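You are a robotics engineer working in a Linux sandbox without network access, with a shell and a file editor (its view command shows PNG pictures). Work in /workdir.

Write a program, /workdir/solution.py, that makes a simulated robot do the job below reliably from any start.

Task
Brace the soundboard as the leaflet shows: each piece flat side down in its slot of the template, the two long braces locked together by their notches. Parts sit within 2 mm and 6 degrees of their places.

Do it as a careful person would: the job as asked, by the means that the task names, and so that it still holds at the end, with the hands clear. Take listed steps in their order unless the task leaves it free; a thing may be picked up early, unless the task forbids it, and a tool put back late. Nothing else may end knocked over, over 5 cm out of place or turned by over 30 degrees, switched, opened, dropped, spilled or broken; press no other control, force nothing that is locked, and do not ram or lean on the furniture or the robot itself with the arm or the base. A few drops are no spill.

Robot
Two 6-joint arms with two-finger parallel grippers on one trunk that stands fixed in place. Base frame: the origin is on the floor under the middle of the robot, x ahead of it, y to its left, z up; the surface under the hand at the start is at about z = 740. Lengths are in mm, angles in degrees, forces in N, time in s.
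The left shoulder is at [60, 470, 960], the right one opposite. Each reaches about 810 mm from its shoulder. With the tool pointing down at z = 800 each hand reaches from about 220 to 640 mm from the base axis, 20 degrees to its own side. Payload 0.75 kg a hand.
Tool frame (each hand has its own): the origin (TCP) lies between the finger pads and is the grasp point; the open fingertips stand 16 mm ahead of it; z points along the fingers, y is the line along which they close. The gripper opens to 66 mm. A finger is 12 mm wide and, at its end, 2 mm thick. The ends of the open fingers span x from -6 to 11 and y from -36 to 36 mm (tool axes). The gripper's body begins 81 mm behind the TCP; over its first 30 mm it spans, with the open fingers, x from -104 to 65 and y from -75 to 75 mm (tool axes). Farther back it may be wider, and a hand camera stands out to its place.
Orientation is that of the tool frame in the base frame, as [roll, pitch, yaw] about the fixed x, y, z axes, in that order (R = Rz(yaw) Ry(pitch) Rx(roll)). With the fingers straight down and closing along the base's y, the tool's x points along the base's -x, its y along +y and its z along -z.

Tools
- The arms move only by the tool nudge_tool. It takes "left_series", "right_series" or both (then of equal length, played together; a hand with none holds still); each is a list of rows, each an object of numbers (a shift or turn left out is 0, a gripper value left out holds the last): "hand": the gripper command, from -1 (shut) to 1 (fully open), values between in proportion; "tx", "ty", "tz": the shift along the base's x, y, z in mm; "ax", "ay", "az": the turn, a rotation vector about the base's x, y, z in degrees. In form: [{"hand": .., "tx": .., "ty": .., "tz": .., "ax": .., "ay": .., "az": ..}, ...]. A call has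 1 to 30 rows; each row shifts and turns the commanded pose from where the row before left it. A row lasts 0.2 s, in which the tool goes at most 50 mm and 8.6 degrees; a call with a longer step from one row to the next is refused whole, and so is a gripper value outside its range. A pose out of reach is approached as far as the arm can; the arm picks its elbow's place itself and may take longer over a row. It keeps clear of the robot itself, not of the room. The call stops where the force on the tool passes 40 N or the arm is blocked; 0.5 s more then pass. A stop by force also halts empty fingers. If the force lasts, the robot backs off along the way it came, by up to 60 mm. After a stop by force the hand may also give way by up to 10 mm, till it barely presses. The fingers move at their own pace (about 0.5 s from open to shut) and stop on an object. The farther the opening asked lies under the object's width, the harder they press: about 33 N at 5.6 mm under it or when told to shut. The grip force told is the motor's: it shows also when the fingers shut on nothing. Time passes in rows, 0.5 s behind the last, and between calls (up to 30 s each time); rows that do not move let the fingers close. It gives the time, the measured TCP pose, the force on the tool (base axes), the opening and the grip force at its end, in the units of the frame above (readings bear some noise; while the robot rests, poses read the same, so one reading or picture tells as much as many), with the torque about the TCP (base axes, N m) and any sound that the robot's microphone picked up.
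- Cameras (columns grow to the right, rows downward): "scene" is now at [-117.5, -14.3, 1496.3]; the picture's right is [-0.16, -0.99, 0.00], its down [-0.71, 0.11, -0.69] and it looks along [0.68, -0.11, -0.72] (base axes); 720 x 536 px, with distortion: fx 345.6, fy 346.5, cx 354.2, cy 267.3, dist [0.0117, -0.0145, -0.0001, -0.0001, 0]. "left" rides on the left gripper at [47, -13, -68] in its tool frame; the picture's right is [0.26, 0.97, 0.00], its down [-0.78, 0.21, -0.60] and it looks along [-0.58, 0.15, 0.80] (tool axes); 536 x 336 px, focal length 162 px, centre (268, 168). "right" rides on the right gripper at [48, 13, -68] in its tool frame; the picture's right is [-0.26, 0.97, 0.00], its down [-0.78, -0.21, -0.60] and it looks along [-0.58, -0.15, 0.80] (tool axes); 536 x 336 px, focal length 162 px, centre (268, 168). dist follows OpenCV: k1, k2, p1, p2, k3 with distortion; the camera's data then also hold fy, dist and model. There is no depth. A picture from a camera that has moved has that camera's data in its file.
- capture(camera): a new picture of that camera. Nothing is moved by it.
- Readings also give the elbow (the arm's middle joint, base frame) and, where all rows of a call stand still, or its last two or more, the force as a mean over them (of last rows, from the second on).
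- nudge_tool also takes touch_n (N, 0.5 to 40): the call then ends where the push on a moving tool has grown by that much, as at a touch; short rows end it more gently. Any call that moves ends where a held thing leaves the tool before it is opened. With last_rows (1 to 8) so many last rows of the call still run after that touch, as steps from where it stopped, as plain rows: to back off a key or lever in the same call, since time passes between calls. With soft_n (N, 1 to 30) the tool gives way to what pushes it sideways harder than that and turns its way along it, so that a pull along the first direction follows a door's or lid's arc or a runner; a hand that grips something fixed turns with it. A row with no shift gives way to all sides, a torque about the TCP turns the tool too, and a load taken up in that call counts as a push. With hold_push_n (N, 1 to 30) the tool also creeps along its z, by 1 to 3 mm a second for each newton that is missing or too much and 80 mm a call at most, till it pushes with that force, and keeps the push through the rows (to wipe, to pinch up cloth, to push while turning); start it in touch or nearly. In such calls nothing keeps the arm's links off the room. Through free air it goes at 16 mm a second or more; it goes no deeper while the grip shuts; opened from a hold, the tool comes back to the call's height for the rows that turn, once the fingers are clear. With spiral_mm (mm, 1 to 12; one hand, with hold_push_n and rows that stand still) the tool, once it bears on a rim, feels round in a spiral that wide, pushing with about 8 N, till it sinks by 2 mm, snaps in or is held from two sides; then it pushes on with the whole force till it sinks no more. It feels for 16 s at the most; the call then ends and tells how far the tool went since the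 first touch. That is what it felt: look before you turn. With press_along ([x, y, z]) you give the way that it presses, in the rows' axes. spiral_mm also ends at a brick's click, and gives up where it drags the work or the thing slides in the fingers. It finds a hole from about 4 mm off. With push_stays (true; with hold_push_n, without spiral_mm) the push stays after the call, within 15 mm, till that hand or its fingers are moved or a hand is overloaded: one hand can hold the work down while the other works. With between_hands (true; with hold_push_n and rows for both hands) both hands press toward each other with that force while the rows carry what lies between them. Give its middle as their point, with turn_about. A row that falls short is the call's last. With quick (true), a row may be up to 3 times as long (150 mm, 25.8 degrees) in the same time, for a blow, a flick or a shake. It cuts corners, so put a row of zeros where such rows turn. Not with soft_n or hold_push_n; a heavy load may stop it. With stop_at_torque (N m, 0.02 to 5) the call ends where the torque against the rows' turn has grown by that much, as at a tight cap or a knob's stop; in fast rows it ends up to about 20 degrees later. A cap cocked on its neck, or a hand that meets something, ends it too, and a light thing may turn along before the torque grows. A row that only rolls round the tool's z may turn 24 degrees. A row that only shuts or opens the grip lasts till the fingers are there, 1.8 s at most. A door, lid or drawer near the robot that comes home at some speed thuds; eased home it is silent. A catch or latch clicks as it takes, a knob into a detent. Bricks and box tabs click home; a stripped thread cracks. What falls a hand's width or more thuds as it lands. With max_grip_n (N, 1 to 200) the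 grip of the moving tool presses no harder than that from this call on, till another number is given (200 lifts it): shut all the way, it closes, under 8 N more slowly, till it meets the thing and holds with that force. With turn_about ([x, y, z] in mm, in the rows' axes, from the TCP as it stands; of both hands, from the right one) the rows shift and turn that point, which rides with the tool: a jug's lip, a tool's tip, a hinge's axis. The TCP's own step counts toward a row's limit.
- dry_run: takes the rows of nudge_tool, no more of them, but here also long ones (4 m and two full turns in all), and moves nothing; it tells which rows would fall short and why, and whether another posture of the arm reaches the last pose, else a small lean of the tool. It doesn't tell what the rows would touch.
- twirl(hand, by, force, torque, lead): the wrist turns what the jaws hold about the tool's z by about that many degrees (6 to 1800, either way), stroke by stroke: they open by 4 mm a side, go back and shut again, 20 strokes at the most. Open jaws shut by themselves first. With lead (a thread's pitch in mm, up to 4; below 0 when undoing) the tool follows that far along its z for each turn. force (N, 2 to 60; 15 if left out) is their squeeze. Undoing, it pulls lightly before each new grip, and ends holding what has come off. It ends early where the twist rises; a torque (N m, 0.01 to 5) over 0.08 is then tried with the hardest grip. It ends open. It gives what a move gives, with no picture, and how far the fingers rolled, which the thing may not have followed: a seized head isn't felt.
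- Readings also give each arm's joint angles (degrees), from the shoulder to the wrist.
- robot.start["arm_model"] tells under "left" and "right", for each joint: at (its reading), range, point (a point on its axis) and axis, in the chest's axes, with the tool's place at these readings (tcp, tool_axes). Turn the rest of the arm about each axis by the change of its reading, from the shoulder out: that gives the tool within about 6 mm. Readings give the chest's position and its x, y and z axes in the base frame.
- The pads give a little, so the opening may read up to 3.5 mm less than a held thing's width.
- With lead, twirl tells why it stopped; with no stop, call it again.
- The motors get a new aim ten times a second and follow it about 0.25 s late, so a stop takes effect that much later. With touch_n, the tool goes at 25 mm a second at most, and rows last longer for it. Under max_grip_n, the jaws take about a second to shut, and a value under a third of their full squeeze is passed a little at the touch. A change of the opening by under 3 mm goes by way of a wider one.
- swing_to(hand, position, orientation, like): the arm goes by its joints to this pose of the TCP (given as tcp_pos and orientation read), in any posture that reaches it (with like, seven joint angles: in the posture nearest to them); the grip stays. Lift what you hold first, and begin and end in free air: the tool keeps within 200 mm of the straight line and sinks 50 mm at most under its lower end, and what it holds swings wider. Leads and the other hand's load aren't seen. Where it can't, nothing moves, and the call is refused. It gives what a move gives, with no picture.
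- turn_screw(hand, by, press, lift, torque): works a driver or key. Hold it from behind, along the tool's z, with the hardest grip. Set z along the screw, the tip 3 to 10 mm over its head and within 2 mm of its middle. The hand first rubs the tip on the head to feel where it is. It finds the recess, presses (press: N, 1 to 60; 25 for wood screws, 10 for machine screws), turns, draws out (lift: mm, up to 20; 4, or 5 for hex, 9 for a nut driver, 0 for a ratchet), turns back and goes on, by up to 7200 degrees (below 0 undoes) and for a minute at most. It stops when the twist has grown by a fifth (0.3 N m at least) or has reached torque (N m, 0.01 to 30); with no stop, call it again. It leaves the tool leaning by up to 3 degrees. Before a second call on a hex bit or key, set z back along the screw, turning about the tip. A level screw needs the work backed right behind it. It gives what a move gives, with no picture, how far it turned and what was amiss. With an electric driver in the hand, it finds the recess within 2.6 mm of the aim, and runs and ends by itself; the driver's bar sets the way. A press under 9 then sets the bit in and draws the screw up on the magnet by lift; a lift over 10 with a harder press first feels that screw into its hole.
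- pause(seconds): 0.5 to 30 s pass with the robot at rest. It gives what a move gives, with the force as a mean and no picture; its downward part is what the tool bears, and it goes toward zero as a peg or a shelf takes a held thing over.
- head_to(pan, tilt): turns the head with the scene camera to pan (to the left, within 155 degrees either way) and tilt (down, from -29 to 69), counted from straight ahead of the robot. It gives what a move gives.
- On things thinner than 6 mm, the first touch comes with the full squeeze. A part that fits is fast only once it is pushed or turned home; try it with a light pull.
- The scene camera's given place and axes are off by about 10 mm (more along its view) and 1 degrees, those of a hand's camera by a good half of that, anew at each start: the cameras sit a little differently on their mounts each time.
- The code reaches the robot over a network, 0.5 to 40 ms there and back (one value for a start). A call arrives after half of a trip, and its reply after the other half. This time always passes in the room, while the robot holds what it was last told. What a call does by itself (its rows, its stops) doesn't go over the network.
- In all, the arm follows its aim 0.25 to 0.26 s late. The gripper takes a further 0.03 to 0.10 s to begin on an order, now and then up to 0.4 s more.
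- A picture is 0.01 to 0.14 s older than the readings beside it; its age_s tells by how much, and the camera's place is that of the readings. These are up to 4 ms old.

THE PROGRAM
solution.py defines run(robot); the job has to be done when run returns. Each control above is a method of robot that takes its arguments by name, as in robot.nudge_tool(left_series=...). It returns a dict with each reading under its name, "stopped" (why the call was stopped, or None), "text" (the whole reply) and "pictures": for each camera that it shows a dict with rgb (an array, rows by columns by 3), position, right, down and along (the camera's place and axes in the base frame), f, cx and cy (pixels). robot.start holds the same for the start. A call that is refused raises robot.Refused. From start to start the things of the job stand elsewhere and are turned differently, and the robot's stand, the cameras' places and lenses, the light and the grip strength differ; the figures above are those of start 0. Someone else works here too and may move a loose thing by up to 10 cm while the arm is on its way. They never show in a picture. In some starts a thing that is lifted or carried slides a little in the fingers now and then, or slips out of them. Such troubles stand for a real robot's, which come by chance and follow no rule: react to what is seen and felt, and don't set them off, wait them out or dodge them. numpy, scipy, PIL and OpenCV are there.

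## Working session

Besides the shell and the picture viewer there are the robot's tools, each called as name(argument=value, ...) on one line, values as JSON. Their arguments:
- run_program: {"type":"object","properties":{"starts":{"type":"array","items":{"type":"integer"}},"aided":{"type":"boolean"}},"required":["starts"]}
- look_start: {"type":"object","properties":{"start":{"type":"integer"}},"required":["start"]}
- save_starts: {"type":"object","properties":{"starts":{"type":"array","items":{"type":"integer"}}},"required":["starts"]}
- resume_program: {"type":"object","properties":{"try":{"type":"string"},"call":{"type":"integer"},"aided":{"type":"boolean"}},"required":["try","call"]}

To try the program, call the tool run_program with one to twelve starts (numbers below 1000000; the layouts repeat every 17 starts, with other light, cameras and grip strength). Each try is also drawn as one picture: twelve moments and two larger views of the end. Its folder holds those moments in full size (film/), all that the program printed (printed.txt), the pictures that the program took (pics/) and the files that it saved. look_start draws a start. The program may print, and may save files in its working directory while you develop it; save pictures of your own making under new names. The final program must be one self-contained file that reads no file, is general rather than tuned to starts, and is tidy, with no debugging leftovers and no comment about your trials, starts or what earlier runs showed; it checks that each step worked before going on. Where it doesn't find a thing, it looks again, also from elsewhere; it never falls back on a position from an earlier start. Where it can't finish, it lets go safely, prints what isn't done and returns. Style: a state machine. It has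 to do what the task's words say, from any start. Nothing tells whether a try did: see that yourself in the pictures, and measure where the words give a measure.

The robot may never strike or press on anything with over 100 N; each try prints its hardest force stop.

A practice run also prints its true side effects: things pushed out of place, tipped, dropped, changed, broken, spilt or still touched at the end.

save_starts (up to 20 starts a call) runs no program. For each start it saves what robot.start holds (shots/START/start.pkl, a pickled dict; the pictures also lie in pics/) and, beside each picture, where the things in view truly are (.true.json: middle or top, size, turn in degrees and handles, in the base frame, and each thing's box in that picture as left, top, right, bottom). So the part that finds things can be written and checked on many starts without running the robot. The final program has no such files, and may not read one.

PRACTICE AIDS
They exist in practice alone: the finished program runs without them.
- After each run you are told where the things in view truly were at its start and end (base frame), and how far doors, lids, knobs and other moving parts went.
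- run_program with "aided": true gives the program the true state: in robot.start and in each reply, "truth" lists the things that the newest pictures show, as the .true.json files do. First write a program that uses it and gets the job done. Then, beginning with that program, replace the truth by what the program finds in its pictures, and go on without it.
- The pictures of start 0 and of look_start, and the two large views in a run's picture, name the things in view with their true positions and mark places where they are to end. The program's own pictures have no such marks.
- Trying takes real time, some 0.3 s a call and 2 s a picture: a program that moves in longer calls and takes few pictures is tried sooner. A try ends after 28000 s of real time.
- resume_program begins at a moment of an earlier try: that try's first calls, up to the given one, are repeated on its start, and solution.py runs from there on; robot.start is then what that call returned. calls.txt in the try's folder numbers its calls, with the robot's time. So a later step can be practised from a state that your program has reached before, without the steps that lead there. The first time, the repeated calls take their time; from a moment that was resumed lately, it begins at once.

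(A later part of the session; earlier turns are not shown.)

```bash
cd /workdir; cat src/g_arm.py; cat src/f_piece.py
```

```text
# ----------------------------------------------------------------------------
# An arm. Its readings are off by a shift of its base, a turn of each joint and
# a slip of the camera's mount; these are learnt from views of the template.
# ----------------------------------------------------------------------------

ERROR_SIZE = np.r_[10, 10, 4, [3] * 6, [4] * 3, [0.6] * 3]
MODEL_SPREAD = spread_of(0.6, 0.6, 0.6, 0.17, 0.17, 0.17)
# A joint gives to a torque (N m a degree), and its friction (degrees) grows with the weight on it
STIFFNESS = np.array([1.4, 3.5, 3.5, 0.8, 1.2, 0.2])
FRICTION = np.array([0.28, 0.15, 0.28, 0.12, 0.13, 0.3])
ROW_SHIFT, ROW_TURN, MOST_ROWS = 45.0, 8.0, 30
SLIDING_FORCES = (1.5, 2.5, 3.5, 4.5, 6, 7.5, 9, 11)
FULLY_OPEN = 66.0
DOWN, NO_FORCE = np.array([0, 0, -1.0]), np.zeros(3)


class Trouble(Exception):
    """A step didn't work."""


class Arm:
    def __init__(self, rig, side):
        self.rig, self.side = rig, side
        self.error, self.doubt = np.zeros(15), np.diag(ERROR_SIZE ** 2)
        self.sightings, self.fingertips = [], None
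        self.correction = np.eye(4)
        self.load = self.hold = self.span = None
        self.trims, self.ways = np.zeros((2, 6)), np.zeros(6)
        self.pushing, self.contact = None, FINGERTIP
        self.command = self.read_pose

    def reading(self, name):
        return self.rig.reading[f"{self.side}_{name}"]

    @property
    def opening(self):
        return self.reading("opening")

    @property
    def read_pose(self):
        rotation = Rotation.from_euler("xyz", self.reading("orientation"), degrees=True).as_matrix()
        return frame(rotation, self.reading("tcp_pos"))

    @property
    def q(self):
        rounded, exact = np.delete(self.reading("joint angles"), 2), joints_for(self.side, self.read_pose)
        return exact if exact is not None and abs(exact - rounded).max() < 1 else rounded

    def tool_at(self, q, error=None):
        error = self.error if error is None else error
        return shift(*error[:3]) @ forward(self.side, q + error[3:9])

    def mount(self, error=None):
        return MOUNT[self.side] @ twist((self.error if error is None else error)[9:])

    def camera_at(self, q, error=None):
        return self.tool_at(q, error) @ self.mount(error)

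    @property
    def pose(self):
        """Where the tool truly is."""
        return self.correction @ self.tool_at(self.q)

    def solve(self, pose):
        """The readings with which the tool truly stands at this pose, and the room that this leaves the joints."""
        q = joints_for(self.side, shift(*-self.error[:3]) @ inverse(self.correction) @ pose)
        if q is None:
            return None, -np.inf
        q = q - self.error[3:9]
        return q, min(2 * (JOINT_MAX[1] - q[1]), 0.5 * (JOINT_MAX[5] - 8 - abs(q[5])), 100 - abs(q[0]),
                      q[2] - 20, 160 - q[2], 75 - abs(q[3]), q[4] - 10, 122 - q[4])

    def joints(self, pose, margin=0.0):
        q, room = self.solve(pose)
        return q if room > margin else None

    def lifted(self, q, height):
        """The readings with the tool that much higher; a stretched arm draws in for it."""
        pose = forward(self.side, q)
        wrist = pose[:3, 3] - HAND * pose[:3, 2] - shoulder(self.side)
        reach = max(norm(wrist), 585.0)
        inward = min(1.0, np.sqrt(max(reach ** 2 - (wrist[2] + height) ** 2, 0)) / norm(wrist[:2])) - 1
        return joints_for(self.side, shift(*inward * wrist[:2], height) @ pose)

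    def camera_spread(self):
        q = self.q
        camera = self.camera_at(q)
        slope = jacobian(lambda error: offset(camera, self.camera_at(q, error)), self.error)[1]
        return 2 * (slope @ self.doubt @ slope.T + MODEL_SPREAD)

    def learn(self, view):
        """Take a view that the template has located into the model of the arm's errors."""
        if (np.sqrt(np.diag(view.spread)) < [0.7, 0.7, 0.7, 0.2, 0.2, 0.2]).all():
            weights = np.linalg.cholesky(np.linalg.inv(view.spread + MODEL_SPREAD)).T
            apart = [sighting for sighting in self.sightings if abs(sighting[0] - view.q).max() > 4]
            self.sightings = apart + [(view.q, view.pose, weights)]
            self.refit()

    def refit(self):
        def misses(error):
            parts = [weights @ offset(seen, self.camera_at(q, error)) for q, seen, weights in self.sightings]
            if self.fingertips:
                view, points, pixels, normals = self.fingertips
                parts.append(((view.project(points, self.mount(error)) - pixels) * normals).sum(1) / 0.6)
            return np.concatenate(parts)

        prior = np.diag(ERROR_SIZE ** -2.0)
        for rounds in range(3 if len(self.sightings) < 8 else 1):
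            value, slope = jacobian(misses, self.error)
            weight = 1 / (1 + (value / 3) ** 2) if rounds or len(self.sightings) >= 8 else np.ones(len(value))
            self.doubt = np.linalg.inv((slope.T * weight) @ slope + prior)
            self.error = self.error - self.doubt @ (slope.T @ (weight * value) + prior @ self.error)

    def find_fingertips(self, views):
        """Learn the camera's mount from the fingertips, which stand still while the background changes."""
        view = copy.copy(views[0])
        view.rgb = np.percentile([each.rgb for each in views], 80, axis=0).astype(np.float32)
        for reach in (8, 5, 3, 2):
            view.pose = self.mount()
            edges = fingertip_edges(view, self.opening, reach)
            if edges:
                self.fingertips = (view, *edges)
                self.refit()

    def adopt(self, view):
        """Trust this view of the arm's own camera over the model, while the arm stays near."""
        self.correction = view.pose @ inverse(self.camera_at(view.q))

    def parts(self):
        pose = self.pose
        return ([apply(pose, part) for part in finger_parts(self.opening) + body_parts(self.side)]
                + [part + self.error[:3] for part in arm_parts(self.side, self.q + self.error[3:9])])

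    def grips(self):
        return abs(self.opening - self.span + 1.2) < 2.8

    def points(self):
        """Points all over the hand and its load, in the tool's frame."""
        points = np.vstack([finger_points(self.opening), body_points(self.side)])
        return np.vstack([points, apply(self.hold, self.load.shape.bulk)]) if self.load else points

    def solid(self, stations=()):
        """Points to keep away from: all over the arm and the hand, also at the poses that it is about to take."""
        limbs = [filled(part, (12, 4, 4)) for part in self.parts()[-2:]]
        return cKDTree(np.vstack([apply(pose, self.points()) for pose in (self.pose, *stations)] + limbs))

    # Moving

    def lead(self, q, ways):
        """How far the joints' aims must lie from these readings, to reach them going these ways."""
        top, elbow, wrist, tool = (link[:3, 3] for link in links(self.side, q))
        out, weight = turn("z", SIDE[self.side] * q[0])[:3, 0], 0.8 * wrist + 0.2 * tool
        sag = np.array([0, (weight - top) @ out / 392, (weight - elbow) @ out / 520, 0, (tool - wrist) @ out / 700, 0])
        return ways * (FRICTION + 0.55 * abs(sag)) - sag + (self.trims * [ways < 0, ways > 0]).sum(0)

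    def loaded(self, q, force):
        """How far the joints' aims must lead for the point of contact to push with this force."""
        slope = jacobian(lambda angles: apply(forward(self.side, angles), self.contact), q)[1]
        return slope.T @ force / 1000 / DEG / STIFFNESS

    def aimed(self, aim):
        return forward(self.side, np.clip(aim, JOINT_MIN + [0, 0, 10, 0, 0, 0.5], JOINT_MAX - 0.2))

    def swing(self, q):
        """Go by the joints to these readings; this also fixes the commanded pose anew."""
        self.ways, self.pushing = np.sign(q - self.q) * (abs(q - self.q) > 0.03), None
        aim = q + self.lead(q, self.ways)
        command = self.aimed(aim)
        stopped = self.rig.call("swing_to", hand=self.side, position=command[:3, 3].tolist(),
                                orientation=Rotation.from_matrix(command[:3, :3]).as_euler("xyz", True).tolist(),
                                like=np.insert(aim, 2, 0).tolist())
        self.command = self.read_pose if stopped else command
        if stopped:
            raise Trouble(f"the {self.side} arm {stopped}")

    def play(self, commands):
        """Command these poses row by row."""
        rows, last = [], self.command
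        for command in commands:
            step = difference(last, command)
            count = int(np.ceil(max(norm(step[:3]) / ROW_SHIFT, norm(step[3:]) / ROW_TURN, 1)))
            rows += [dict(zip(("tx", "ty", "tz", "ax", "ay", "az"), map(float, step / count)))] * count
            last = command
        for done in range(0, len(rows), MOST_ROWS):
            stopped = self.rig.call("nudge_tool", **{f"{self.side}_series": rows[done:done + MOST_ROWS]})
            if stopped:
                self.swing(self.q)
                raise Trouble(f"the {self.side} arm {stopped}")
        self.command = last

    def follow(self, path, forces=None):
        """Go on from the first of these readings; with forces, the shoulder bears down unless the path clearly rises."""
        commands = []
        for i in range(1, len(path)):
            ahead = path[min(i + 2, len(path) - 1)] - path[max(i - 2, 0)]
            self.ways = np.where(abs(ahead) > 0.03, np.sign(ahead), self.ways)
            if forces and ahead[1] > -0.6:
                self.ways[1] = 1
            push = self.loaded(path[i], forces[i]) if forces else 0
            commands.append(self.aimed(path[i] + self.lead(path[i], self.ways) + push))
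        self.play(commands + commands[-1:])

    def move(self, path):
        self.ways, self.pushing, self.contact = np.zeros(6), None, FINGERTIP
        self.follow([self.q, *path])
        if abs(path[-1] - self.q).max() > 2:
            self.swing(path[-1])

    def line(self, pose, pace):
        """Joint readings along the straight way to a pose, pace mm to a row."""
        start = self.pose
        step = difference(start, pose)
        count = int(np.ceil(max(norm(step[:3]), 3 * norm(step[3:])) / pace)) + 1
        path = [self.joints(moved(start, step * part), -6) for part in eased(count)]
        if any(q is None for q in path):
            raise Trouble(f"the {self.side} arm can't reach there")
        return path

    def glide(self, pose, pace=8.0, within=None, tries=5):
        """Go straight to a pose; with within, correct till the fingertips are that near."""
        path = self.line(pose, pace)
        self.move(path)
        for _ in range(tries if within else 0):
            miss = difference(self.pose @ shift(*FINGERTIP), pose @ shift(*FINGERTIP))
            if norm(miss[:3]) < within and norm(miss[3:]) < 0.5 * within:
                break
            self.swing(path[-1])
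            self.trims = np.clip(self.trims + 0.3 * (path[-1] - self.q) * [self.ways < 0, self.ways > 0], -0.25, 0.25)

    def rise(self, height):
        self.move([self.lifted(self.q, height * part) for part in eased(int(height / 3.5) + 1)])

    def press(self, stations):
        """Go through stations of (pose, force, rows) in touch with the work, pushing with those forces."""
        pose, force = self.pushing or (self.pose, NO_FORCE)
        path, forces = [self.joints(pose, -20)], [force]
        self.ways = self.ways * bool(self.pushing)
        for next_pose, next_force, rows in stations:
            for part in np.arange(1, rows + 1) / rows:
                path.append(self.joints(moved(pose, part * difference(pose, next_pose)), -6))
                forces.append(force + part * (next_force - force))
            pose, force = next_pose, np.asarray(next_force, float)
        if any(q is None for q in path):
            raise Trouble(f"the {self.side} arm can't reach there")
        self.follow(path, forces)
        self.pushing = pose, force

    def slid(self, tool, step):
        """The pose with the fingertips a step aside. The wrist, which has the least friction, takes them in or out."""
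        wrist = apply(tool, (0, 0, -HAND))
        out, lever = unit((wrist - shoulder(self.side)) * [1, 1, 0]), apply(tool, FINGERTIP) - wrist
        outward = (step @ out) * out
        rise = -(outward @ lever) / lever[2]
        swivel = twist(np.r_[wrist, np.cross(lever, outward - rise * DOWN) / (lever @ lever) / DEG]) @ shift(*-wrist)
        return shift(*step - outward + max(rise, 0) * DOWN) @ swivel @ tool

    def slide(self, tool, step, way, force, done=lambda: False):
        """Push on one way, harder and harder, till the point of contact is a step from its place at a pose or meets a
        wall about there. Gives the force that keeps it there."""
        for more in SLIDING_FORCES:
            self.press([(self.slid(tool, step), force + more * way, 3 if more > 2 else 5)])
            if (step - self.astray(tool)) @ way < 0.2 * more - 0.3 or done():
                break
        debug("slid %.1f" % more, self.rig, self, getattr(self, "goal", tool) if self.load else tool)
        return force + np.clip(more - 3.5, 0, 4) * way

    def ease(self):
        """Stop pushing, but for a light bearing down; friction keeps the joints where they are."""
        self.ways, self.pushing = np.zeros(6), None
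        self.follow([self.q] * 2, [DOWN] * 2)

    def astray(self, tool):
        """How far the point of contact is from its place at this pose."""
        return apply(self.pose, self.contact) - apply(tool, self.contact)

    def set_fingers(self, opening):
        row = {"hand": float(np.clip(2 * opening / FULLY_OPEN - 1, -1, 1))}
        self.rig.call("nudge_tool", **{f"{self.side}_series": [row, {"tx": 0}, {"tx": 0}]})


def eased(count):
    """The shares of a way after each of so many rows, slow at both ends."""
    time = np.arange(1, count + 1) / count
    return time - 0.8 * np.sin(2 * np.pi * time) / (2 * np.pi)


def tool_pose(tip, heading, pitch=0.0, lean=0.0):
    """The tool with its fingertips at tip. Its camera looks toward heading, where pitch turns the fingers too;
    lean turns them to the left of that."""
    return flat_pose(*tip, heading) @ turn("x", lean) @ turn("y", -pitch) @ POINTING_DOWN @ shift(*-FINGERTIP)


# ----------------------------------------------------------------------------
# The pieces. A piece's frame lies in the middle of its flat side; x runs along
# it (to the notch, where it has one) and z up. It is known by the outline of
# its upper face, which is the brightest thing about.
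# ----------------------------------------------------------------------------

NOTCH_WIDTH, NOTCH_DEPTH = 9.0, 8.0


class Shape:
    """A bar whose upper face follows a profile of (x, height)."""

    fallen = False

    def __init__(self, width, profile, notch=None):
        self.profile = np.array(profile, float)
        length, self.height = 2 * self.profile[-1, 0], self.profile[:, 1].max()
        self.length, self.width, self.notch = length, width, notch
        self.high = np.array([length / 2, width / 2, self.height])
        self.low = self.high * [-1, -1, 0]
        self.corners = box(self.low, self.high)
        self.bulk = filled(self.corners, (int(length / 6), 3, 2))
        self.small, self.thin = bool(length < 60), bool(length > 60 and self.height < 8)
        self.yaws = 360 if notch or self.fallen else 180
        x, y = np.reshape(np.meshgrid(np.linspace(-0.5, 0.5, int(length)) * length,
                                      np.linspace(-0.5, 0.5, int(width) + 6) * width), (2, -1))
        self.skin = np.c_[x, np.minimum(y, self.flank(x)), self.top(x)]
        along = np.linspace(1.5 - length / 2, length / 2 - 1.5, int(np.clip(length / 2, 24, 110)))
        if notch == "up":
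            along = along[abs(along - NOTCH_AT) > NOTCH_WIDTH / 2 + 1.5]
        across = np.linspace(1.3 - width / 2, self.flank(length / 2) - 1.3, max(5, int(width / 2)))
        rims = [(along, self.flank(along), (self.flank(along - 0.5) - self.flank(along + 0.5), 1)), (along, -width / 2, (0, -1))]
        rims += [(sign * length / 2, across, (sign, 0)) for sign in (1, -1)]
        x, y, ox, oy = np.hstack([np.broadcast_arrays(x, y, *out) for x, y, out in rims])
        rise = (self.top(0.999 * x + 0.01) - self.top(0.999 * x - 0.01)) / 0.02
        self.points = np.c_[x, y, self.top(x)]
        self.faces = unit(np.c_[-rise, 0 * x, 1 + 0 * x])
        self.outwards = unit(np.c_[ox, oy, ox * rise])
        self.tangents = np.cross(self.faces, self.outwards)
        self.at_end = oy == 0
        # For the coarse search: two to four stretches of each side, and the two ends
        stretches = 4 if length > 150 else 2
        group = np.where(self.at_end, 2 * stretches + (ox > 0), (x / length + 0.5) * stretches // 1 + stretches * (oy > 0))
        self.coarse = np.array([np.flatnonzero(group == g)[np.linspace(0, (group == g).sum() - 1, 5).round().astype(int)]
                                for g in range(2 * stretches + 2)])

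    def top(self, x):
        return np.interp(x, *self.profile.T)

    def flank(self, x):
        return self.width / 2

    def showing(self, view, pose, others):
        """The outline's points that ought to show past the other pieces: their numbers, pixels and normals."""
        points, axes = apply(pose, self.points), pose[:3, :3].T
        pixels, normals, scale = view.normals(points, self.tangents @ axes, self.outwards @ axes)
        rays = unit(apply(inverse(pose), view.eye) - self.points)
        keep = ((rays * self.faces).sum(1) > 0.15) & view.sees(pixels)
        keep &= scale * np.where(self.at_end, self.length, self.width) > 2.2
        for other in others:
            back = inverse(other.pose)
            keep &= ~behind_box(other.shape.low - 0.5, other.shape.high + 0.5, apply(back, view.eye), apply(back, points))
        return np.flatnonzero(keep), pixels[keep], normals[keep]

    def contrast(self, view, poses, blur=0.0):
        """For each pose and each stretch of the outline: how far it is paler inside than out, and how much shows."""
        index = self.coarse.ravel()
        step = max(1.3, (1.4 + blur) * norm(poses[0, :3, 3] - view.eye) / view.focal[0])
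        inward = np.minimum(step, np.where(self.at_end, 6, self.width / 2))[index, None]
        points = np.vstack([self.points[index] - inward * self.outwards[index],
                            self.points[index] + (step + 0.5) * self.outwards[index]])
        local = inverse(view.pose) @ poses
        pixels = view.lens(points @ local[:, :3, :3].transpose(0, 2, 1) + local[:, None, :3, 3])
        pale, woody, seen = sample(view.layers(blur), pixels).reshape(len(poses), 2, -1, 3).transpose(3, 1, 0, 2)
        rays = unit(local[:, :3, 3])
        facing = -(rays[:, :, None] * local[:, :3, :3]).sum(1) @ self.faces[index].T
        shows = seen.min(0) * ramp(facing, 0.05, 0.25)
        value = np.tanh((pale[0] - pale[1]) / 0.3)
        value = np.minimum(value, value * woody[0]) * shows
        return [part.reshape(len(poses), -1, 5).mean(2) for part in (value, shows)]

    def merit(self, views, poses, blur=0.0):
        """How well each pose explains the views, from below 0 up to 1."""
        value, shows = np.sum([self.contrast(view, poses, blur) for view in views], axis=0)
        stretches = (value + 0.3 * 0.25) / (shows + 0.25)
        return 0.6 * stretches.mean(1) + 0.4 * stretches.min(1)

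    def blur(self, spread):
        """How unsure the places of the piece's corners are with this spread of its pose, in mm."""
        levers = np.array([self.high[1:].max(), self.high[0], self.high[0]])
        return norm(np.sqrt(np.diag(spread)) * np.r_[1, 1, 1, DEG * levers])

    def doubt(self, camera, pose, spread, others):
        """The blur that would be left after one more view."""
        index, _, normals = self.showing(camera, pose, others)
        slope = camera.slopes(apply(pose, self.points[index]), normals, pose)
        return self.blur(np.linalg.inv(slope.T @ slope / 1.5 ** 2 + np.linalg.inv(spread)))

    def match(self, view, pose, reach, others):
        """The numbers of the outline's points that are found, where, the normals, and how many ought to show."""
        index, pixels, normals = self.showing(view, pose, others)
        places = np.arange(-reach - 1.5, reach + 1.51, 0.25)
        green = sample(view.rgb[..., 1], pixels[:, None] + places[:, None] * normals[:, None])
        bright = np.maximum(green[:, :-12], green[:, 2:-10])
        brightest = bright.max(1, keepdims=True, initial=1)
        fall = (green[:, 4:-8] - green[:, 8:-4]) * ramp(bright / brightest, 0.65, 0.92)
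        place, height = strongest_step(fall, places[6:-6], reach)
        found = height > 7
        return index[found], (pixels + place[:, None] * normals)[found], normals[found], len(index)


class FallenShape(Shape):
    """A piece that has fallen on its side; its flat side faces -y."""

    fallen = True

    def __init__(self, upright):
        self.upright = upright
        super().__init__(upright.height, tapered(upright.length, upright.width))
        self.standing_at = shift(y=-(self.width + self.height) / 2)

    def flank(self, x):
        return self.upright.top(x) - self.width / 2

    def half_fallen(self):
        """The upright shape with this outline, for a piece that leans so far that its side is brighter than its top."""
        shape, back = copy.copy(self.upright), turn("x", 90) @ shift(y=self.width / 2, z=-self.height / 2)
        shape.points = apply(back, self.points) * [-1, -1, 1]
        shape.faces, shape.outwards, shape.tangents = np.array([self.faces, self.outwards, self.tangents]) @ back[:3, :3].T * [-1, -1, 1]
        shape.at_end, shape.coarse, shape.yaws = self.at_end, self.coarse, 360
        return shape


def tapered(length, height, taper=1.0, end=None):
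    half, end = length / 2, end or height
    return (-half, end), (taper - half, height), (half - taper, height), (half, end)


LONG_PROFILE = ((-146, 4), (-98.5, 12.1), (-59.5, 10), (-13.5, 16), (96, 16), (146, 4))
SHAPES = {
    "bridge plate": Shape(32, tapered(84, 4.4)),
    "notched long brace": Shape(8, LONG_PROFILE, "up"),
    "lapped long brace": Shape(8, LONG_PROFILE, "down"),
    "long tone bar": Shape(8, tapered(196, 13, 42, 4)),
    "short tone bar": Shape(8, tapered(140, 13, 39, 4)),
    "finger brace": Shape(7, tapered(44, 11, 12.4, 4)),
    "flat neck brace": Shape(18, tapered(120, 6)),
    "thick cross bar": Shape(11, tapered(170, 17, 42, 7)),
}
FALLEN = FallenShape(SHAPES["finger brace"])
HALF_FALLEN = FALLEN.half_fallen()


def notch_pixels(camera, pose):
    """Two lines along a long brace: past where a notch on top would show, and past where one below would."""
    side, along = np.sign(apply(inverse(pose), camera.eye)[1]), NOTCH_AT + np.arange(-15, 15.1)
    return camera.project(apply(pose, [[(x, y, z) for x in along] for y, z in ((-2 * side, 16), (4 * side, 2.5))]))


def notch_contrasts(view, pose):
    """How far the colour changes on each of those lines."""
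    return [max(min(norm(colours[i - 2:i + 3].mean(0) - colours[i + k - 2:i + k + 3].mean(0)) for k in (-8, 8))
                for i in range(11, 20)) for colours in np.log(sample(view.rgb, notch_pixels(view, pose)) + 5)]


class Piece:
    """A piece, where it was last seen, and the slot that it has been put in. One that isn't upright has a posture."""

    def __init__(self, kind, pose):
        self.kind, self.pose, self.slot, self.posture = kind, pose, None, None
        self.views, self.told_apart, self.handled = [], False, False

    @property
    def shape(self):
        return self.posture or SHAPES[self.kind]


def candidates(shape, views, places, stances, count):
    """Likely poses of a piece, best first, with their merits. Its middle is over one of the places."""
    view, poses = views[0], []
    pale, woody, seen = view.layers(0).transpose(2, 0, 1)
    across = 2 * int((shape.width + 16) * view.focal[0] / norm(places.mean(0) - view.eye)) + 3
    standing_out = (pale - cv2.erode(blurred(pale, 1), np.ones((across, across))) > 0.3) & (woody > 0.4)
    possible = cv2.dilate((standing_out | (seen < 0.5)).astype(np.float32), np.ones((2, 2)))
    spine = np.linspace(-0.42, 0.42, 9) * shape.length
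    spine = np.c_[spine, 0 * spine + shape.flank(spine) / 2 - shape.width / 4, shape.top(spine)]
    for stance in stances:
        middles = places[sample(possible, view.project(places + [0, 0, apply(stance, spine[4])[2]])) > 0.5]
        for yaw in np.arange(0, shape.yaws, min(8, 400 / shape.length)):
            turned = turn("z", yaw) @ stance
            keep = sample(possible, view.project(middles[:, None] + apply(turned, spine))).mean(1) > 0.85
            poses.append(np.tile(turned, (keep.sum(), 1, 1)))
            poses[-1][:, :3, 3] += middles[keep]
    poses = np.concatenate(poses)
    blur = 2 if len(stances) > 2 else 0
    merits = np.concatenate([shape.merit(views, poses[i:i + 4000], blur) for i in range(0, len(poses), 4000)] + [[]])
    found = []
    while len(found) < count and len(poses) and merits.max() > 0.1:
        best = poses[np.argmax(merits)]
        free = 1.0 if blur else 0.002
        spread = spread_of(2, 1.5, 3 * free, 8 * free, 5 * free, 200 / shape.length)
        found.append(settle(shape, views, best, spread, (2, 2, 1, 1, 1, 0, 0, 0) if blur else (0, 0, 0, 0)))
        near = inverse(best) @ poses
        apart = (abs(near[:, :2, 3]) > [0.3 * shape.length, 8]).any(1) | (abs(near[:, 1, 1]) < 0.94)
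        poses, merits = poses[apart], merits[apart]
    return sorted(found, key=lambda entry: -entry[1])


def settle(shape, views, pose, spread, blurs=(3, 3, 2, 2, 1, 1, 0, 0, 0), seed=0):
    """The best pose about a given one, and its merit. The spread is in the piece's own axes."""
    step = anneal(lambda steps, blur: shape.merit(views, pose @ twists(steps), blur), spread, blurs, seed)
    pose = pose @ twist(step)
    return pose, float(shape.merit(views, pose[None])[0])


class Fit:
    """A piece's pose fitted to the edges in some views, whose own poses may give a little."""

    def __init__(self, shape, views, start, prior, spread, others=(), reaches=(3, 2, 1.5, 1.5)):
        self.shape, self.pose, self.views = shape, start, [copy.copy(view) for view in views]
        size = 6 + 7 * len(views)
        known = block_diag(np.linalg.inv(spread), *[block_diag(np.linalg.inv(view.spread), 25) for view in views])
        swell = np.zeros(len(views))
        for reach in reaches:
            matches = [shape.match(view, self.pose, reach, others) for view in self.views]
            for _ in range(2):
                misses, slopes = zip(*[self.misses(i, *match[:3], swell[i], size) for i, match in enumerate(matches)])
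                miss, slope = np.concatenate(misses), np.vstack(slopes)
                weight = 1 / (1 + (3 * miss / reach) ** 2) ** 2 / 0.4 ** 2
                state = np.concatenate([offset(prior, self.pose)] + [
                    np.r_[offset(given.pose, view.pose), s] for given, view, s in zip(views, self.views, swell)])
                scatter = np.linalg.inv((slope.T * weight) @ slope + known)
                step = -scatter @ (slope.T @ (weight * miss) + known @ state)
                self.pose = self.pose @ twist(step[:6])
                for view, part in zip(self.views, step[6:].reshape(-1, 7)):
                    view.pose = view.pose @ twist(part[:6])
                swell += step[12::7]
        self.spread = scatter[:6, :6]
        self.strain = float(state @ known @ state)
        self.hits = [match[0][abs(miss) < 0.6] for match, miss in zip(matches, misses)]
        self.shown = [match[3] for match in matches]
        self.share = sum(map(len, self.hits)) / max(sum(self.shown), 10)
        self.worth = self.share - 0.004 * self.strain

    def misses(self, number, index, pixels, normals, swell, size):
        view = self.views[number]
        points = apply(self.pose, self.shape.points[index])
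        miss = ((view.project(points) - pixels) * normals).sum(1)
        slope = np.zeros((len(index), size))
        slope[:, :6] = view.slopes(points, normals, self.pose)
        slope[:, 6 + 7 * number:12 + 7 * number] = -view.slopes(points, normals, view.pose)
        slope[:, 12 + 7 * number] = 1
        return miss + swell, slope
```

```bash
cd /workdir; cat src/i_rig.py; cat tmp/dbg.py; cat tmp/only.sh tmp/build.sh; cat tmp/exp6.py
```

```text
# ----------------------------------------------------------------------------
# The robot as a whole: looking, and finding a way through the air
# ----------------------------------------------------------------------------

TRAVEL_GAP = 20.0
HANDS_APART = 28.0
PARKED = {side: tool_pose((270, -455 * sign, 1030), 0) for side, sign in SIDE.items()}
DRAWING_IN = np.array([0, -0.9, 1, 0, -0.1, 0])
# Stations over the template, as seen from a shoulder: bearing, radius, height, heading, pitch, lean
OVERVIEWS = ((-9, 500, 830, 0, 10, 0), (9, 500, 830, 0, 10, 0), (0, 600, 830, 0, 20, 0))
LESSONS = ((0, 560, 900, 0, 10, 0), (-12, 620, 860, 0, 25, 0), (10, 540, 840, -60, 0, -10),
           (-10, 540, 840, 60, 0, 10), (0, 660, 830, 0, 35, 0), (0, 470, 900, 0, 15, 15), (0, 570, 830, 140, 0, 0))


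class Rig:
    def __init__(self, robot):
        self.robot, self.reading = robot, robot.start
        self.arms = [Arm(self, side) for side in SIDE]
        self.template = self.ground = self.scene = self.first_scene = None
        self.pieces = []

    def call(self, name, **arguments):
        """Use one of the robot's controls; what it says where it stopped early."""
        try:
            self.reading = getattr(self.robot, name)(**arguments)
        except self.robot.Refused as refusal:
            raise Trouble(f"{name} was refused: {refusal}")
        return self.reading["stopped"]

    def other(self, arm):
        return self.arms[arm is self.arms[0]]

    def nearest(self, point):
        return min(self.arms, key=lambda arm: norm(point - shoulder(arm.side)))

    def standing(self, without=None):
        held = [arm.load for arm in self.arms]
        return [piece for piece in self.pieces if piece is not without and piece not in held]

    def long_brace(self, notch):
        return next((piece for piece in self.pieces if piece.shape.notch == notch), None)

    def neighbours(self, piece):
        return [other for other in self.standing(piece) if norm((other.pose - piece.pose)[:3, 3]) < 250]

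    def relief(self, without=None):
        return Relief(self.ground, self.standing(without))

    # Looking

    def look_over_bench(self):
        """A picture of the whole bench with the arms out of the way; False where the template doesn't show."""
        for arm in self.arms:
            self.park(arm)
        picture = self.robot.capture(camera="scene")["pictures"]["scene"]
        if self.template:
            scene = View("scene", picture, self.scene.pose, self.scene.spread, self.gains)
        else:
            scene = View("scene", picture, given_pose(picture), None)
            self.template = Template.search(scene)
            if not self.template:
                return False
            self.gains = self.template.gains(scene)
            scene.balance(self.gains)
            self.first_scene = scene
        scene.hidden = shadow(scene, self.arms[0].parts() + self.arms[1].parts())
        self.scene, self.ground = scene, Ground(self.template, scene, self.first_scene)
        return True

    def blind_spots(self, camera, arm, tool, opening):
        return shadow(camera, [apply(tool, part) for part in finger_parts(opening)] + self.other(arm).parts())

    def look(self, arm):
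        """A view of a hand's camera, set right by the template where that shows."""
        picture = self.robot.capture(camera=arm.side)["pictures"][arm.side]
        view = View(arm.side, picture, arm.camera_at(arm.q), arm.camera_spread())
        view.q = arm.q
        view.hidden = self.blind_spots(view, arm, arm.tool_at(arm.q), arm.opening)
        view.covered = shadow(view, [apply(piece.pose, piece.shape.corners) for piece in self.standing()]
                              + [apply(each.pose @ each.hold, each.load.shape.corners) for each in self.arms if each.load])
        self.template.filled = [piece.slot for piece in self.pieces if piece.slot]
        if self.template.locate(view, 3 if len(arm.sightings) < 4 else 1):
            arm.learn(view)
        self.ground.carve(view)
        return view

    def tour(self, arm, stations):
        """Views of the template from those stations that the arm can get to."""
        foot = shoulder(arm.side) * [1, 1, 0]
        toward = np.arctan2(*(self.template.pose[:3, 3] - foot)[1::-1]) / DEG
        views = []
        self.park(self.other(arm))
        for bearing, radius, height, heading, pitch, lean in stations:
            tip = foot + apply(turn("z", toward + bearing), [radius, 0, height])
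            path = self.route(arm, tool_pose(tip, toward + heading * SIDE[arm.side], pitch, lean), self.relief(), 30)
            if path:
                arm.move(path)
                views.append(self.look(arm))
        return views

    def calibrate(self, arm):
        views = self.tour(arm, LESSONS)
        if len(arm.sightings) < 3:
            raise Trouble(f"the {arm.side} hand's camera doesn't find the template")
        arm.find_fingertips(views)

    def view_of(self, arm, piece, spread, suits=lambda camera: True, stations=()):
        """Look at a piece from the place that tells most about it, among those that suit and leave the other hand room
        at its stations; None if there is none."""
        shape, pose, others = piece.shape, piece.pose, self.neighbours(piece)
        relief, points, other_arm, choices = self.relief(), arm.points(), self.other(arm).solid(stations), []
        middle, foot = apply(pose, shape.high * [0, 0, 0.6]), shoulder(arm.side)
        for heading in np.arctan2(*(middle - foot)[1::-1]) / DEG + np.arange(-120, 121, 24):
            for pitch, aside in ((0, 20), (15, 25), (30, 20), (32, 28)):
                for distance in np.array([0, 40, 90, 150]) + max(100, 0.45 * shape.length):
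                    tool = tool_pose((0, 0, 0), heading, pitch)
                    sight = (tool @ turn("y", -aside))[:3, 2]
                    tool = shift(*middle - distance * sight - (tool @ arm.mount())[:3, 3]) @ tool
                    camera = Camera(self.robot.start["pictures"][arm.side], tool @ arm.mount())
                    if (arm.joints(tool, 2) is not None and relief.over(relief.near, apply(tool, points)).min() > 14
                            and other_arm.query(apply(tool, points))[0].min() > HANDS_APART):
                        camera.hidden = self.blind_spots(camera, arm, tool, arm.opening)
                        if suits(camera):
                            choices.append((shape.doubt(camera, pose, spread, others), tool))
                        break
        for _, tool in sorted(choices, key=lambda choice: choice[0]):
            path = self.route(arm, tool, relief)
            if path:
                arm.move(path)
                return self.look(arm)
        return None

    # Moving

    def route(self, arm, pose, relief, least=-np.inf):
        """Joint readings that lead up, across and down to a pose; None where there is no way."""
        arm.correction = np.eye(4)
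        start, goal, points, other_arm = arm.q, arm.joints(pose, -4), arm.points(), self.other(arm).solid()
        if goal is None or relief.over(relief.near, apply(pose, points)).min() < least:
            return None

        def apart(q):
            near = np.r_[apply(arm.tool_at(q), points[::4]), filled(arm_parts(arm.side, q)[0], (8, 3, 3))]
            return min(other_arm.query(near, distance_upper_bound=HANDS_APART)[0].min(), HANDS_APART)

        ways = []
        for drawn_in in (0, 10, 22, 36):
            across = detour(start, goal, drawn_in)
            lifts = [TRAVEL_GAP - relief.over(relief.near, apply(arm.tool_at(q), points)).min() for q in across]
            lifts = ndimage.uniform_filter1d(ndimage.maximum_filter1d(np.maximum(lifts, 0), 5), 5)
            ways.append((lifts.max() + 2 * drawn_in, across, lifts))
        closest = min(apart(start) - 3, apart(goal) - 3, HANDS_APART - 4)
        for _, across, lifts in sorted(ways, key=first):
            path = ([arm.lifted(start, lifts[0] * part) for part in eased(int(lifts[0] / 9 + 1.9))]
                    + [arm.lifted(q, lift) for q, lift in zip(across, lifts)]
                    + [arm.lifted(goal, lifts[-1] * (1 - part)) for part in eased(int(lifts[-1] / 7 + 1.9))])
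            if lifts.max() < 150 and all(q is not None and apart(q) > max(closest, 8) for q in path):
                return path
        return None

    def travel(self, arm, pose):
        path = self.route(arm, pose, self.relief())
        if not path:
            raise Trouble(f"the {arm.side} arm finds no way")
        arm.move(path)

    def park(self, arm):
        """Take an arm out of the way; where it finds no way, the other goes first, or it draws in."""
        if not self.ground:
            arm.swing(arm.joints(PARKED[arm.side]))
            return
        for mover in (arm, self.other(arm), arm):
            if norm((arm.pose - PARKED[arm.side])[:3, 3]) < 50:
                return
            path = None if mover.load and mover is not arm else self.route(mover, PARKED[mover.side], self.relief())
            if path:
                mover.move(path)
        if not path:
            arm.move([arm.q + part * 15 * DRAWING_IN for part in eased(8)])
            self.travel(arm, PARKED[arm.side])


def detour(start, goal, drawn_in):
    """Joint readings from start to goal; the arm draws in by so many degrees before it goes across."""
    corners = [start, *(q + drawn_in * min(1, max(0, 130 - q[2]) / 50) * DRAWING_IN for q in (start, goal)), goal]
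    lengths = np.r_[0, np.cumsum(abs(np.diff(corners, axis=0)).max(1) + 1e-6)]
    along = np.r_[0, eased(int(lengths[-1] / 4) + 3)] * lengths[-1]
    path = np.array([np.interp(along, lengths, joint) for joint in np.transpose(corners)]).T
    return np.vstack([start, ndimage.uniform_filter1d(path, 3, axis=0)[1:-1], goal])




import pickle, time
np.set_printoptions(precision=2, suppress=True, linewidth=220)
LOG = []; CALLS = []
_print = print
def print(*a):
    with open("log.txt", "a") as f: _print(*a, file=f)
    if str(a[0]).startswith(("Not done", "All pieces", "cpu")): _print(*a)
def debug(tag, rig, arm, goal):
    print("  %-8s" % tag, offset(goal, arm.pose @ arm.hold if arm.load else arm.pose), "F", np.array(arm.reading("contact_force")), "open", arm.opening, "call", NCALL[0])
def debug_check(piece, fit, goal, sideways, heights):
    print("  CHECK", piece.kind, "side %.1f" % sideways, heights, "blur %.2f" % piece.shape.blur(fit.spread), "share %.2f" % fit.share, len(fit.views), offset(goal, fit.pose))
NCALL = [0]
class Spy:
    def __init__(self, robot): self._r = robot
    def __getattr__(self, name):
        v = getattr(self._r, name)
        if name in ("start", "Refused"): return v
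        def f(**kw):
            NCALL[0] += 1; r = v(**kw)
            if r.get("stopped"): print("STOP", NCALL[0], name, r["stopped"][:90], [(r[s + "_joint angles"], r[s + "_contact_force"]) for s in SIDE if s in r["stopped"]])
            elif "sound" in r.get("text", "").lower() or "thud" in r.get("text", ""): print("SOUND", NCALL[0], [l for l in r["text"].split("\n") if "sound" in l.lower() or "thud" in l])
            return r
        return f
_measure = measure
NPIC = [0]
def draw(fit, tag):
    ims = []
    for v in fit.views:
        k = 3; px = v.project(apply(fit.pose, fit.shape.points)); c = np.clip(np.median(px, 0), [110, 70], v.size - [110, 70]).astype(int)
        if fit.shape.length > 100: k = 1.25; im = v.raw; o = np.zeros(2)
        else: im = v.raw[c[1] - 70:c[1] + 70, c[0] - 110:c[0] + 110]; o = c - [110, 70]
        im = cv2.resize(np.uint8(im[..., ::-1]), None, fx=k, fy=k, interpolation=cv2.INTER_CUBIC)
        for p in (px - o) * k: cv2.circle(im, (int(p[0]), int(p[1])), 0, (255, 0, 0), -1)
        im = cv2.resize(im, (660, 420)); cv2.putText(im, "%s %s %.2f" % (tag, v.name, fit.share), (3, 16), 0, .5, (0, 255, 255), 1); ims.append(im)
    NPIC[0] += 1; cv2.imwrite("fit%03d.jpg" % NPIC[0], np.hstack(ims[-4:]))
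def measure(rig, piece, views, expected, spread):
    for v in views:
        if not hasattr(v, "u8"): v.u8, v.hid = np.uint8(v.raw), v.hidden > 0
    LOG.append(dict(kind=piece.kind, expected=expected, spread=spread, others=[(o.kind, o.pose) for o in rig.standing(piece)], T=rig.template.pose,
                    views=[dict(name=v.name, raw=v.u8, pose=v.pose, spread=v.spread, hidden=v.hid, located=v.located, f=v.focal[0], c=v.centre) for v in views]))
    fit = _measure(rig, piece, views, expected, spread)
    draw(fit, piece.kind)
    print("  fit%03d" % NPIC[0], piece.kind + {FALLEN: " FALLEN", HALF_FALLEN: " HALF"}.get(piece.posture, ""), offset(expected, fit.pose), "sd", np.sqrt(np.diag(fit.spread)), "hits", [len(h) for h in fit.hits], fit.shown, "share %.2f strain %.0f" % (fit.share, fit.strain), [int(v.located) for v in views])
    return fit
_take = take
def take(rig, piece, move):
    g = move.grip
    print("TAKE", piece.kind + {FALLEN: " FALLEN", HALF_FALLEN: " HALF"}.get(piece.posture, ""), piece.pose[:3, 3].round(1), "yaw %.0f tilt %.0f" % (yaw_of(piece.pose), np.arccos(piece.pose[2, 2]) / DEG), g.arm.side, "along", g.along, "heading", g.heading, "pitch", g.pitch, "h %.1f" % g.tip[2], "open", move.approach.opening, "askew", offset(g.pose, move.approach.tool)[3:].round(), "->", move.slot or move.goal[:3, 3].round(), "lean", move.lean, "call", NCALL[0], "t", rig.reading["clock"], "cpu %.0f wall %.0f" % (time.process_time(), time.time() - T0))
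    return _take(rig, piece, move)
_nc = notch_contrasts
def notch_contrasts(view, pose):
    r = _nc(view, pose); print("  notch test", np.array(r)); return r
T0 = time.time()
ONLY = None
if ONLY:
    Job.open_slots = lambda self: [n for n in ONLY if all(p.slot != n for p in self.rig.pieces)]
    _choose = Job.choose
    def choose(self):
        far = [p for p in self.rig.pieces if p.pose[0, 3] > 740 and p.kind == "finger brace"]
        if far: self.piece = far[0]; return self.examine
        return _choose(self)
    Job.choose = choose
_press_home = press_home
def press_home(rig, piece, goal, arm, touch):
    print("PRESS", piece.kind, arm.side, touch.spot, offset(goal, piece.pose), "call", NCALL[0])
    return _press_home(rig, piece, goal, arm, touch)
def run(robot):
    try: Job(Spy(robot)).run()
    except Exception:
        import traceback; print("CRASH", traceback.format_exc()); raise
    finally: pickle.dump(LOG, open("log.pkl", "wb")); print("cpu %.0f wall %.0f" % (time.process_time(), time.time() - T0))
cd /workdir; cat src/*.py tmp/dbg.py | sed "s/^ONLY = None/ONLY = $1/" > solution.py; python -c "import solution"
cd /workdir; cat src/*.py tmp/dbg.py > solution.py; python -c "import solution"

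LAST_LEANS = (26, 29, 32)
_run = run
def run(robot):
    r = np.random.default_rng(int(robot.start["pictures"]["scene"]["rgb"].sum()))
    WIDER[0] = r.choice([0, .25]); DRAG[0] = r.choice([0, .5])
    print("NOTE wider", WIDER, "drag", DRAG)
    _run(robot)
Job.review = Job.finish
MOST_EFFORT = 7
```

```bash
cd /workdir; sed -n 1,60p src/d_template.py; cat src/e_solid.py; cat tmp/t18.py; cat tmp/dev.py
```

```text
# ----------------------------------------------------------------------------
# The template. Its frame lies on the floor of the slots where the long braces
# cross; x runs to the neck.
# ----------------------------------------------------------------------------

BENCH_Z = 740.0
BOARD_Z = 752.0
FLOOR_Z = 755.0
SLOT_DEPTH, SLOT_PLAY = 2.8, 0.5
BOARD_BOX = (-258.0, 208.0, -165.0, 165.0)
NOTCH_AT = 26.0
SOUND_HOLE = (70.0, 43.85)
OUTLINE = (202.0, 203.2, 201.4, 191.7, 172.3, 147.2, 119.7, 98.2, 95.0,
           108.1, 134.6, 164.7, 188.3, 204.0, 213.6, 216.4, 214.8, 213.4)
OUTLINE_ANGLES = (0, 13.21, 22.97, 31.17, 38.35, 45.28, 53.32, 66.88, 83.93,
                  99.46, 111.34, 120.0, 127.98, 136.2, 144.96, 155.11, 168.48, 180)

# name: kind of piece, x, y, turn, length, width; in the leaflet's order
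SLOTS = {
    "bridge plate": ("bridge plate", -75.1, 0.0, 90, 85.1, 33.1),
    "notched long brace": ("notched long brace", -18.45, -18.45, 45, 293.5, 8.9),
    "lapped long brace": ("lapped long brace", -18.45, 18.45, -45, 293.5, 8.9),
    "long tone bar": ("long tone bar", -134.0, -13.0, 74, 197.5, 8.9),
    "short tone bar": ("short tone bar", -177.7, 17.0, 74, 141.6, 8.9),
    "far lower finger brace": ("finger brace", -11.0, 59.0, 45, 45.3, 7.9),
    "near lower finger brace": ("finger brace", -11.0, -59.0, -45, 45.3, 7.9),
    "far upper finger brace": ("finger brace", 93.0, 53.0, 0, 45.3, 7.9),
    "near upper finger brace": ("finger brace", 93.0, -53.0, 0, 45.3, 7.9),
    "flat neck brace": ("flat neck brace", 157.0, 0.0, 90, 121.1, 19.0),
    "thick cross bar": ("thick cross bar", 128.0, 0.0, 90, 171.3, 11.9),
}
ORANGE = np.array([160.0, 95.0, 55.0])


def slot_pose(name):
    return flat_pose(*SLOTS[name][1:3], 0, SLOTS[name][3])


def outline(count):
    """Points round the template's edge, and the outward normals there."""
    curve = CubicSpline(np.array(OUTLINE_ANGLES) * DEG, OUTLINE, bc_type="clamped")
    angle = np.linspace(-np.pi, np.pi, count, endpoint=False)
    radius, slope = curve(abs(angle))[:, None], (curve(abs(angle), 1) * np.sign(angle))[:, None]
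    out = np.c_[np.cos(angle), np.sin(angle), 0 * angle]
    round_ = np.c_[-np.sin(angle), np.cos(angle), 0 * angle]
    return radius * out - [20, 0, 0], unit(radius * out - slope * round_)


def template_edges():
    """Points where dark meets orange, the normals into the orange, its width, and the slots' names."""
    parts = [(*outline(360), 6.0, "")]
    angle = np.linspace(0, 2 * np.pi, 80, endpoint=False)
    ring = np.c_[np.cos(angle), np.sin(angle), 0 * angle]
    parts.append((ring * SOUND_HOLE[1] + [SOUND_HOLE[0], 0, 0], -ring, 4.0, ""))
    for name, (_, _, _, _, length, width) in SLOTS.items():
        pose = slot_pose(name)
        along = np.linspace(2.5 - length / 2, length / 2 - 2.5, int(length / 4))
        if "long brace" in name:
            along = along[abs(along - NOTCH_AT) > 8]
        across = np.linspace(2.5 - width / 2, width / 2 - 2.5, max(3, int(width / 3)))
# ----------------------------------------------------------------------------
# The shape of a hand and its arm, in convex parts
# ----------------------------------------------------------------------------

MOUNT = {"left": twist([47.7, -12.6, -68, -31.13, -23.97, 72.44]),
         "right": twist([47.5, 12.6, -67, -25.67, -33.37, 100.8])}
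FINGERTIP = np.array([3.0, 0.0, 17.1])
PAD_GAP, TIP_HALF_WIDTH = 0.33, 4.9
# Cuts through a finger: z, least x, greatest x, thickness
FINGER_END = ((17.1, -1.95, 7.9, 1.9), (2.1, -4.4, 11.2, 7.6))
FINGER = (FINGER_END[0], (-34, -12, 17.5, 27), (-45, -18, 27, 29), (-81, -22, 24, 24))


def box(low, high):
    return np.array([[x, y, z] for x in (low[0], high[0]) for y in (low[1], high[1]) for z in (low[2], high[2])], float)


def finger_part(cuts, opening, sign):
    return np.array([[x, sign * (opening / 2 + PAD_GAP + y), z]
                     for z, x0, x1, thickness in cuts for x in (x0, x1) for y in (0, thickness)])


def finger_parts(opening):
    return [finger_part(cuts, opening, sign) for cuts in zip(FINGER, FINGER[1:]) for sign in (1, -1)]


def body_parts(side):
    """The fingers' rail, the bracket across it, the wrist and the camera."""
    return [box((-34, -77, -115), (34, 77, -81)), box((-106, -27, -150), (34, 27, -81)),
            box((-45, -45, -230), (45, 45, -135)), apply(MOUNT[side], box((-21, -21, -25), (21, 21, 0)))]


def arm_parts(side, q):
    _, elbow, wrist, _ = links(side, q)
    return [apply(elbow, box((-45, -40, -45), (FOREARM + 20, 40, 45))),
            apply(elbow @ turn("y", 90 - q[2]), box((-ELBOW_OFFSET - 40, -55, -UPPER_ARM), (0, 55, 20)))]


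def filled(corners, counts):
    """A lattice of points through a part with eight corners."""
    points = corners.reshape(2, 2, 2, 3)
    for axis, count in enumerate(counts):
        points = np.linspace(points.take(0, axis), points.take(1, axis), count, axis=axis)
    return points.reshape(-1, 3)


@lru_cache(maxsize=200)
def finger_points(opening):
    return np.vstack([filled(finger_part(FINGER_END, opening, sign), (6, 5, 2)) for sign in (1, -1)]
                     + [filled(part, (6, 4, 3)) for part in finger_parts(opening)[:4]])


@lru_cache(maxsize=2)
def body_points(side):
    return np.vstack([filled(*part) for part in zip(body_parts(side), ((6, 13, 2), (12, 5, 2), (4, 4, 3), (3, 7, 2)))])


def shadow(view, parts):
    """The pixels that these parts, given in the base frame, may cover."""
    mask = np.zeros(view.hidden.shape, np.uint8)
    for corners in parts:
        local = apply(inverse(view.pose), filled(corners, (6, 6, 6)))
        local = local[local[:, 2] > 3]
        if len(local) > 2:
            cv2.fillConvexPoly(mask, cv2.convexHull(np.int32(view.lens(local) * 8 - 4)), 1, shift=3)
    return cv2.dilate(mask, np.ones((5, 5))).astype(np.float32)


def fingertip_edges(view, opening, reach):
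    """Points of the fingertips' outline, where a view posed in the tool's frame shows them, and the normals."""
    found = []
    for sign in (1, -1):
        corners = finger_part(FINGER_END, opening, sign)
        pixels = view.project(corners)
        hull = ConvexHull(pixels).vertices
        for a, b in zip(hull, np.roll(hull, -1)):
            length = norm(pixels[b] - pixels[a])
            if min(a, b) > 3 or a ^ b not in (1, 2, 4) or length < 5:
                continue
            points = corners[a] + np.linspace(0.2, 0.8, int(length / 2))[:, None] * (corners[b] - corners[a])
            normal = (pixels[b] - pixels[a])[::-1] * [1, -1] / length
            places = np.arange(-reach - 1, reach + 1.01, 0.25)
            green = sample(view.rgb[..., 1], view.project(points)[:, None] + places[:, None] * normal)
            place, height = strongest_step(green[:, 4:] - green[:, :-4], places[2:-2], reach)
            found += [(p, view.project(p) + d * normal, normal) for p, d in zip(points[height > 8], place[height > 8])]
    return [np.array(column) for column in zip(*found)] if len(found) > 15 else None


def behind_box(low, high, eye, points):
    """Whether a box lies between the eye and each point, all in the box's frame."""
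    rays = points - eye
    cuts = (np.array([low, high])[:, None] - eye) / np.where(abs(rays) < 1e-9, 1e-9, rays)
    return np.maximum(cuts.min(0).max(1), 0) < np.minimum(cuts.max(0).min(1), 1)


from dev import *
TP=pickle.load(open('TP.pkl','rb'))
class R: pass
for s in (list(map(int,sys.argv[1:])) or range(17)):
    r=R(); r.start=st=pickle.load(open(f'../shots/{s}/start.pkl','rb')); rig=Rig(r)
    pic=st['pictures']['scene']; v=View('scene',pic,given_pose(pic),None); rig.template=T=Template.search(v)
    v.hidden=shadow(v,rig.arms[0].parts()+rig.arms[1].parts())
    rig.ground=G=Ground(T,v,v); G.bare|=(G.xs<T.pose[0,3]-168)|(G.ys>T.pose[1,3]+262)
    tr=json.load(open(f'../shots/{s}/pics/000_scene.true.json'))['things']
    rig.pieces=[Piece(t['name'],flat_pose(*t['centre'][:2],t['centre'][2]-t['size'][2]/2,t['yaw'])) for t in tr if t['name'] in SHAPES]
    for p in rig.pieces: p.pose[2,3]=max(p.pose[2,3],740)
    print('start',s,T.pose[:2,3].round(),'front',round(G.xs[G.bench].min()-T.pose[0,3]))
    for name,(kind,*_) in SLOTS.items():
        out=[]; t0=time.time()
        for leg in range(3):
            ps=[p for p in rig.pieces if p.kind==kind and not p.slot]
            if not ps: break
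            p=ps[0] if leg==0 else p
            cost,m=Planner(rig,p,name).best()
            if not m:
                pl=Planner(rig,p,name); out.append('NONE at %s yaw %.0f; takes %d ends %d rests %d reach %s'%(p.pose[:3,3].round(),yaw_of(p.pose),sum(pl.taking(g,p.pose)[0]<np.inf for g in pl.grips),sum(e[0]<np.inf for e in pl.ends.values()),len(list(pl.resting_places())),
                   [round(max(g.arm.solve(p.pose@g.pose)[1] for g in pl.grips if g.arm is a),1) for a in rig.arms])+' bench y %s'%[G.ys[G.bench].min(),G.ys[G.bench].max()]); p.slot=name; p.pose=T.slot(name); break
            g=m.grip; sk=offset(g.pose,m.approach.tool)[3:]
            out.append('%s a%d h%d p%d sk%d%s c%.1f'%(g.arm.side[0],g.along,g.heading,g.pitch,norm(sk),(' lean%d'%m.lean if m.lean else '') if m.slot else ' ->'+str((inverse(T.pose)@m.goal)[:2,3].round()),cost))
            p.pose=m.goal
            if m.slot: p.slot=name; break
        if out and ((len(out)>1 and 'lapped' not in name) or 'NONE' in out[0] or 'lean' in out[0] or 'sk0' not in out[0]): print('   %-24s'%name,' | '.join(out),'%.1fs'%(time.time()-t0))
import glob,pickle,sys,time,json
exec(''.join(open(f).read() for f in sorted(glob.glob('/workdir/src/*.py'))))
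np.set_printoptions(suppress=True,linewidth=170,precision=2)
def read(r,h): return frame(Rotation.from_euler('xyz',r[h+'_orientation'],degrees=True).as_matrix(),r[h+'_tcp_pos'])
def blackmask(v):
    g=blurred(v.raw,1); m=((g.max(2)<48)&(g[...,0]<1.2*g[...,1]+1)&(g[...,1]<1.2*g[...,0]+1)).astype(np.uint8)
    m=cv2.morphologyEx(m,cv2.MORPH_OPEN,np.ones((5,5))); return cv2.dilate(m,np.ones((5,5))).astype(np.float32)
```

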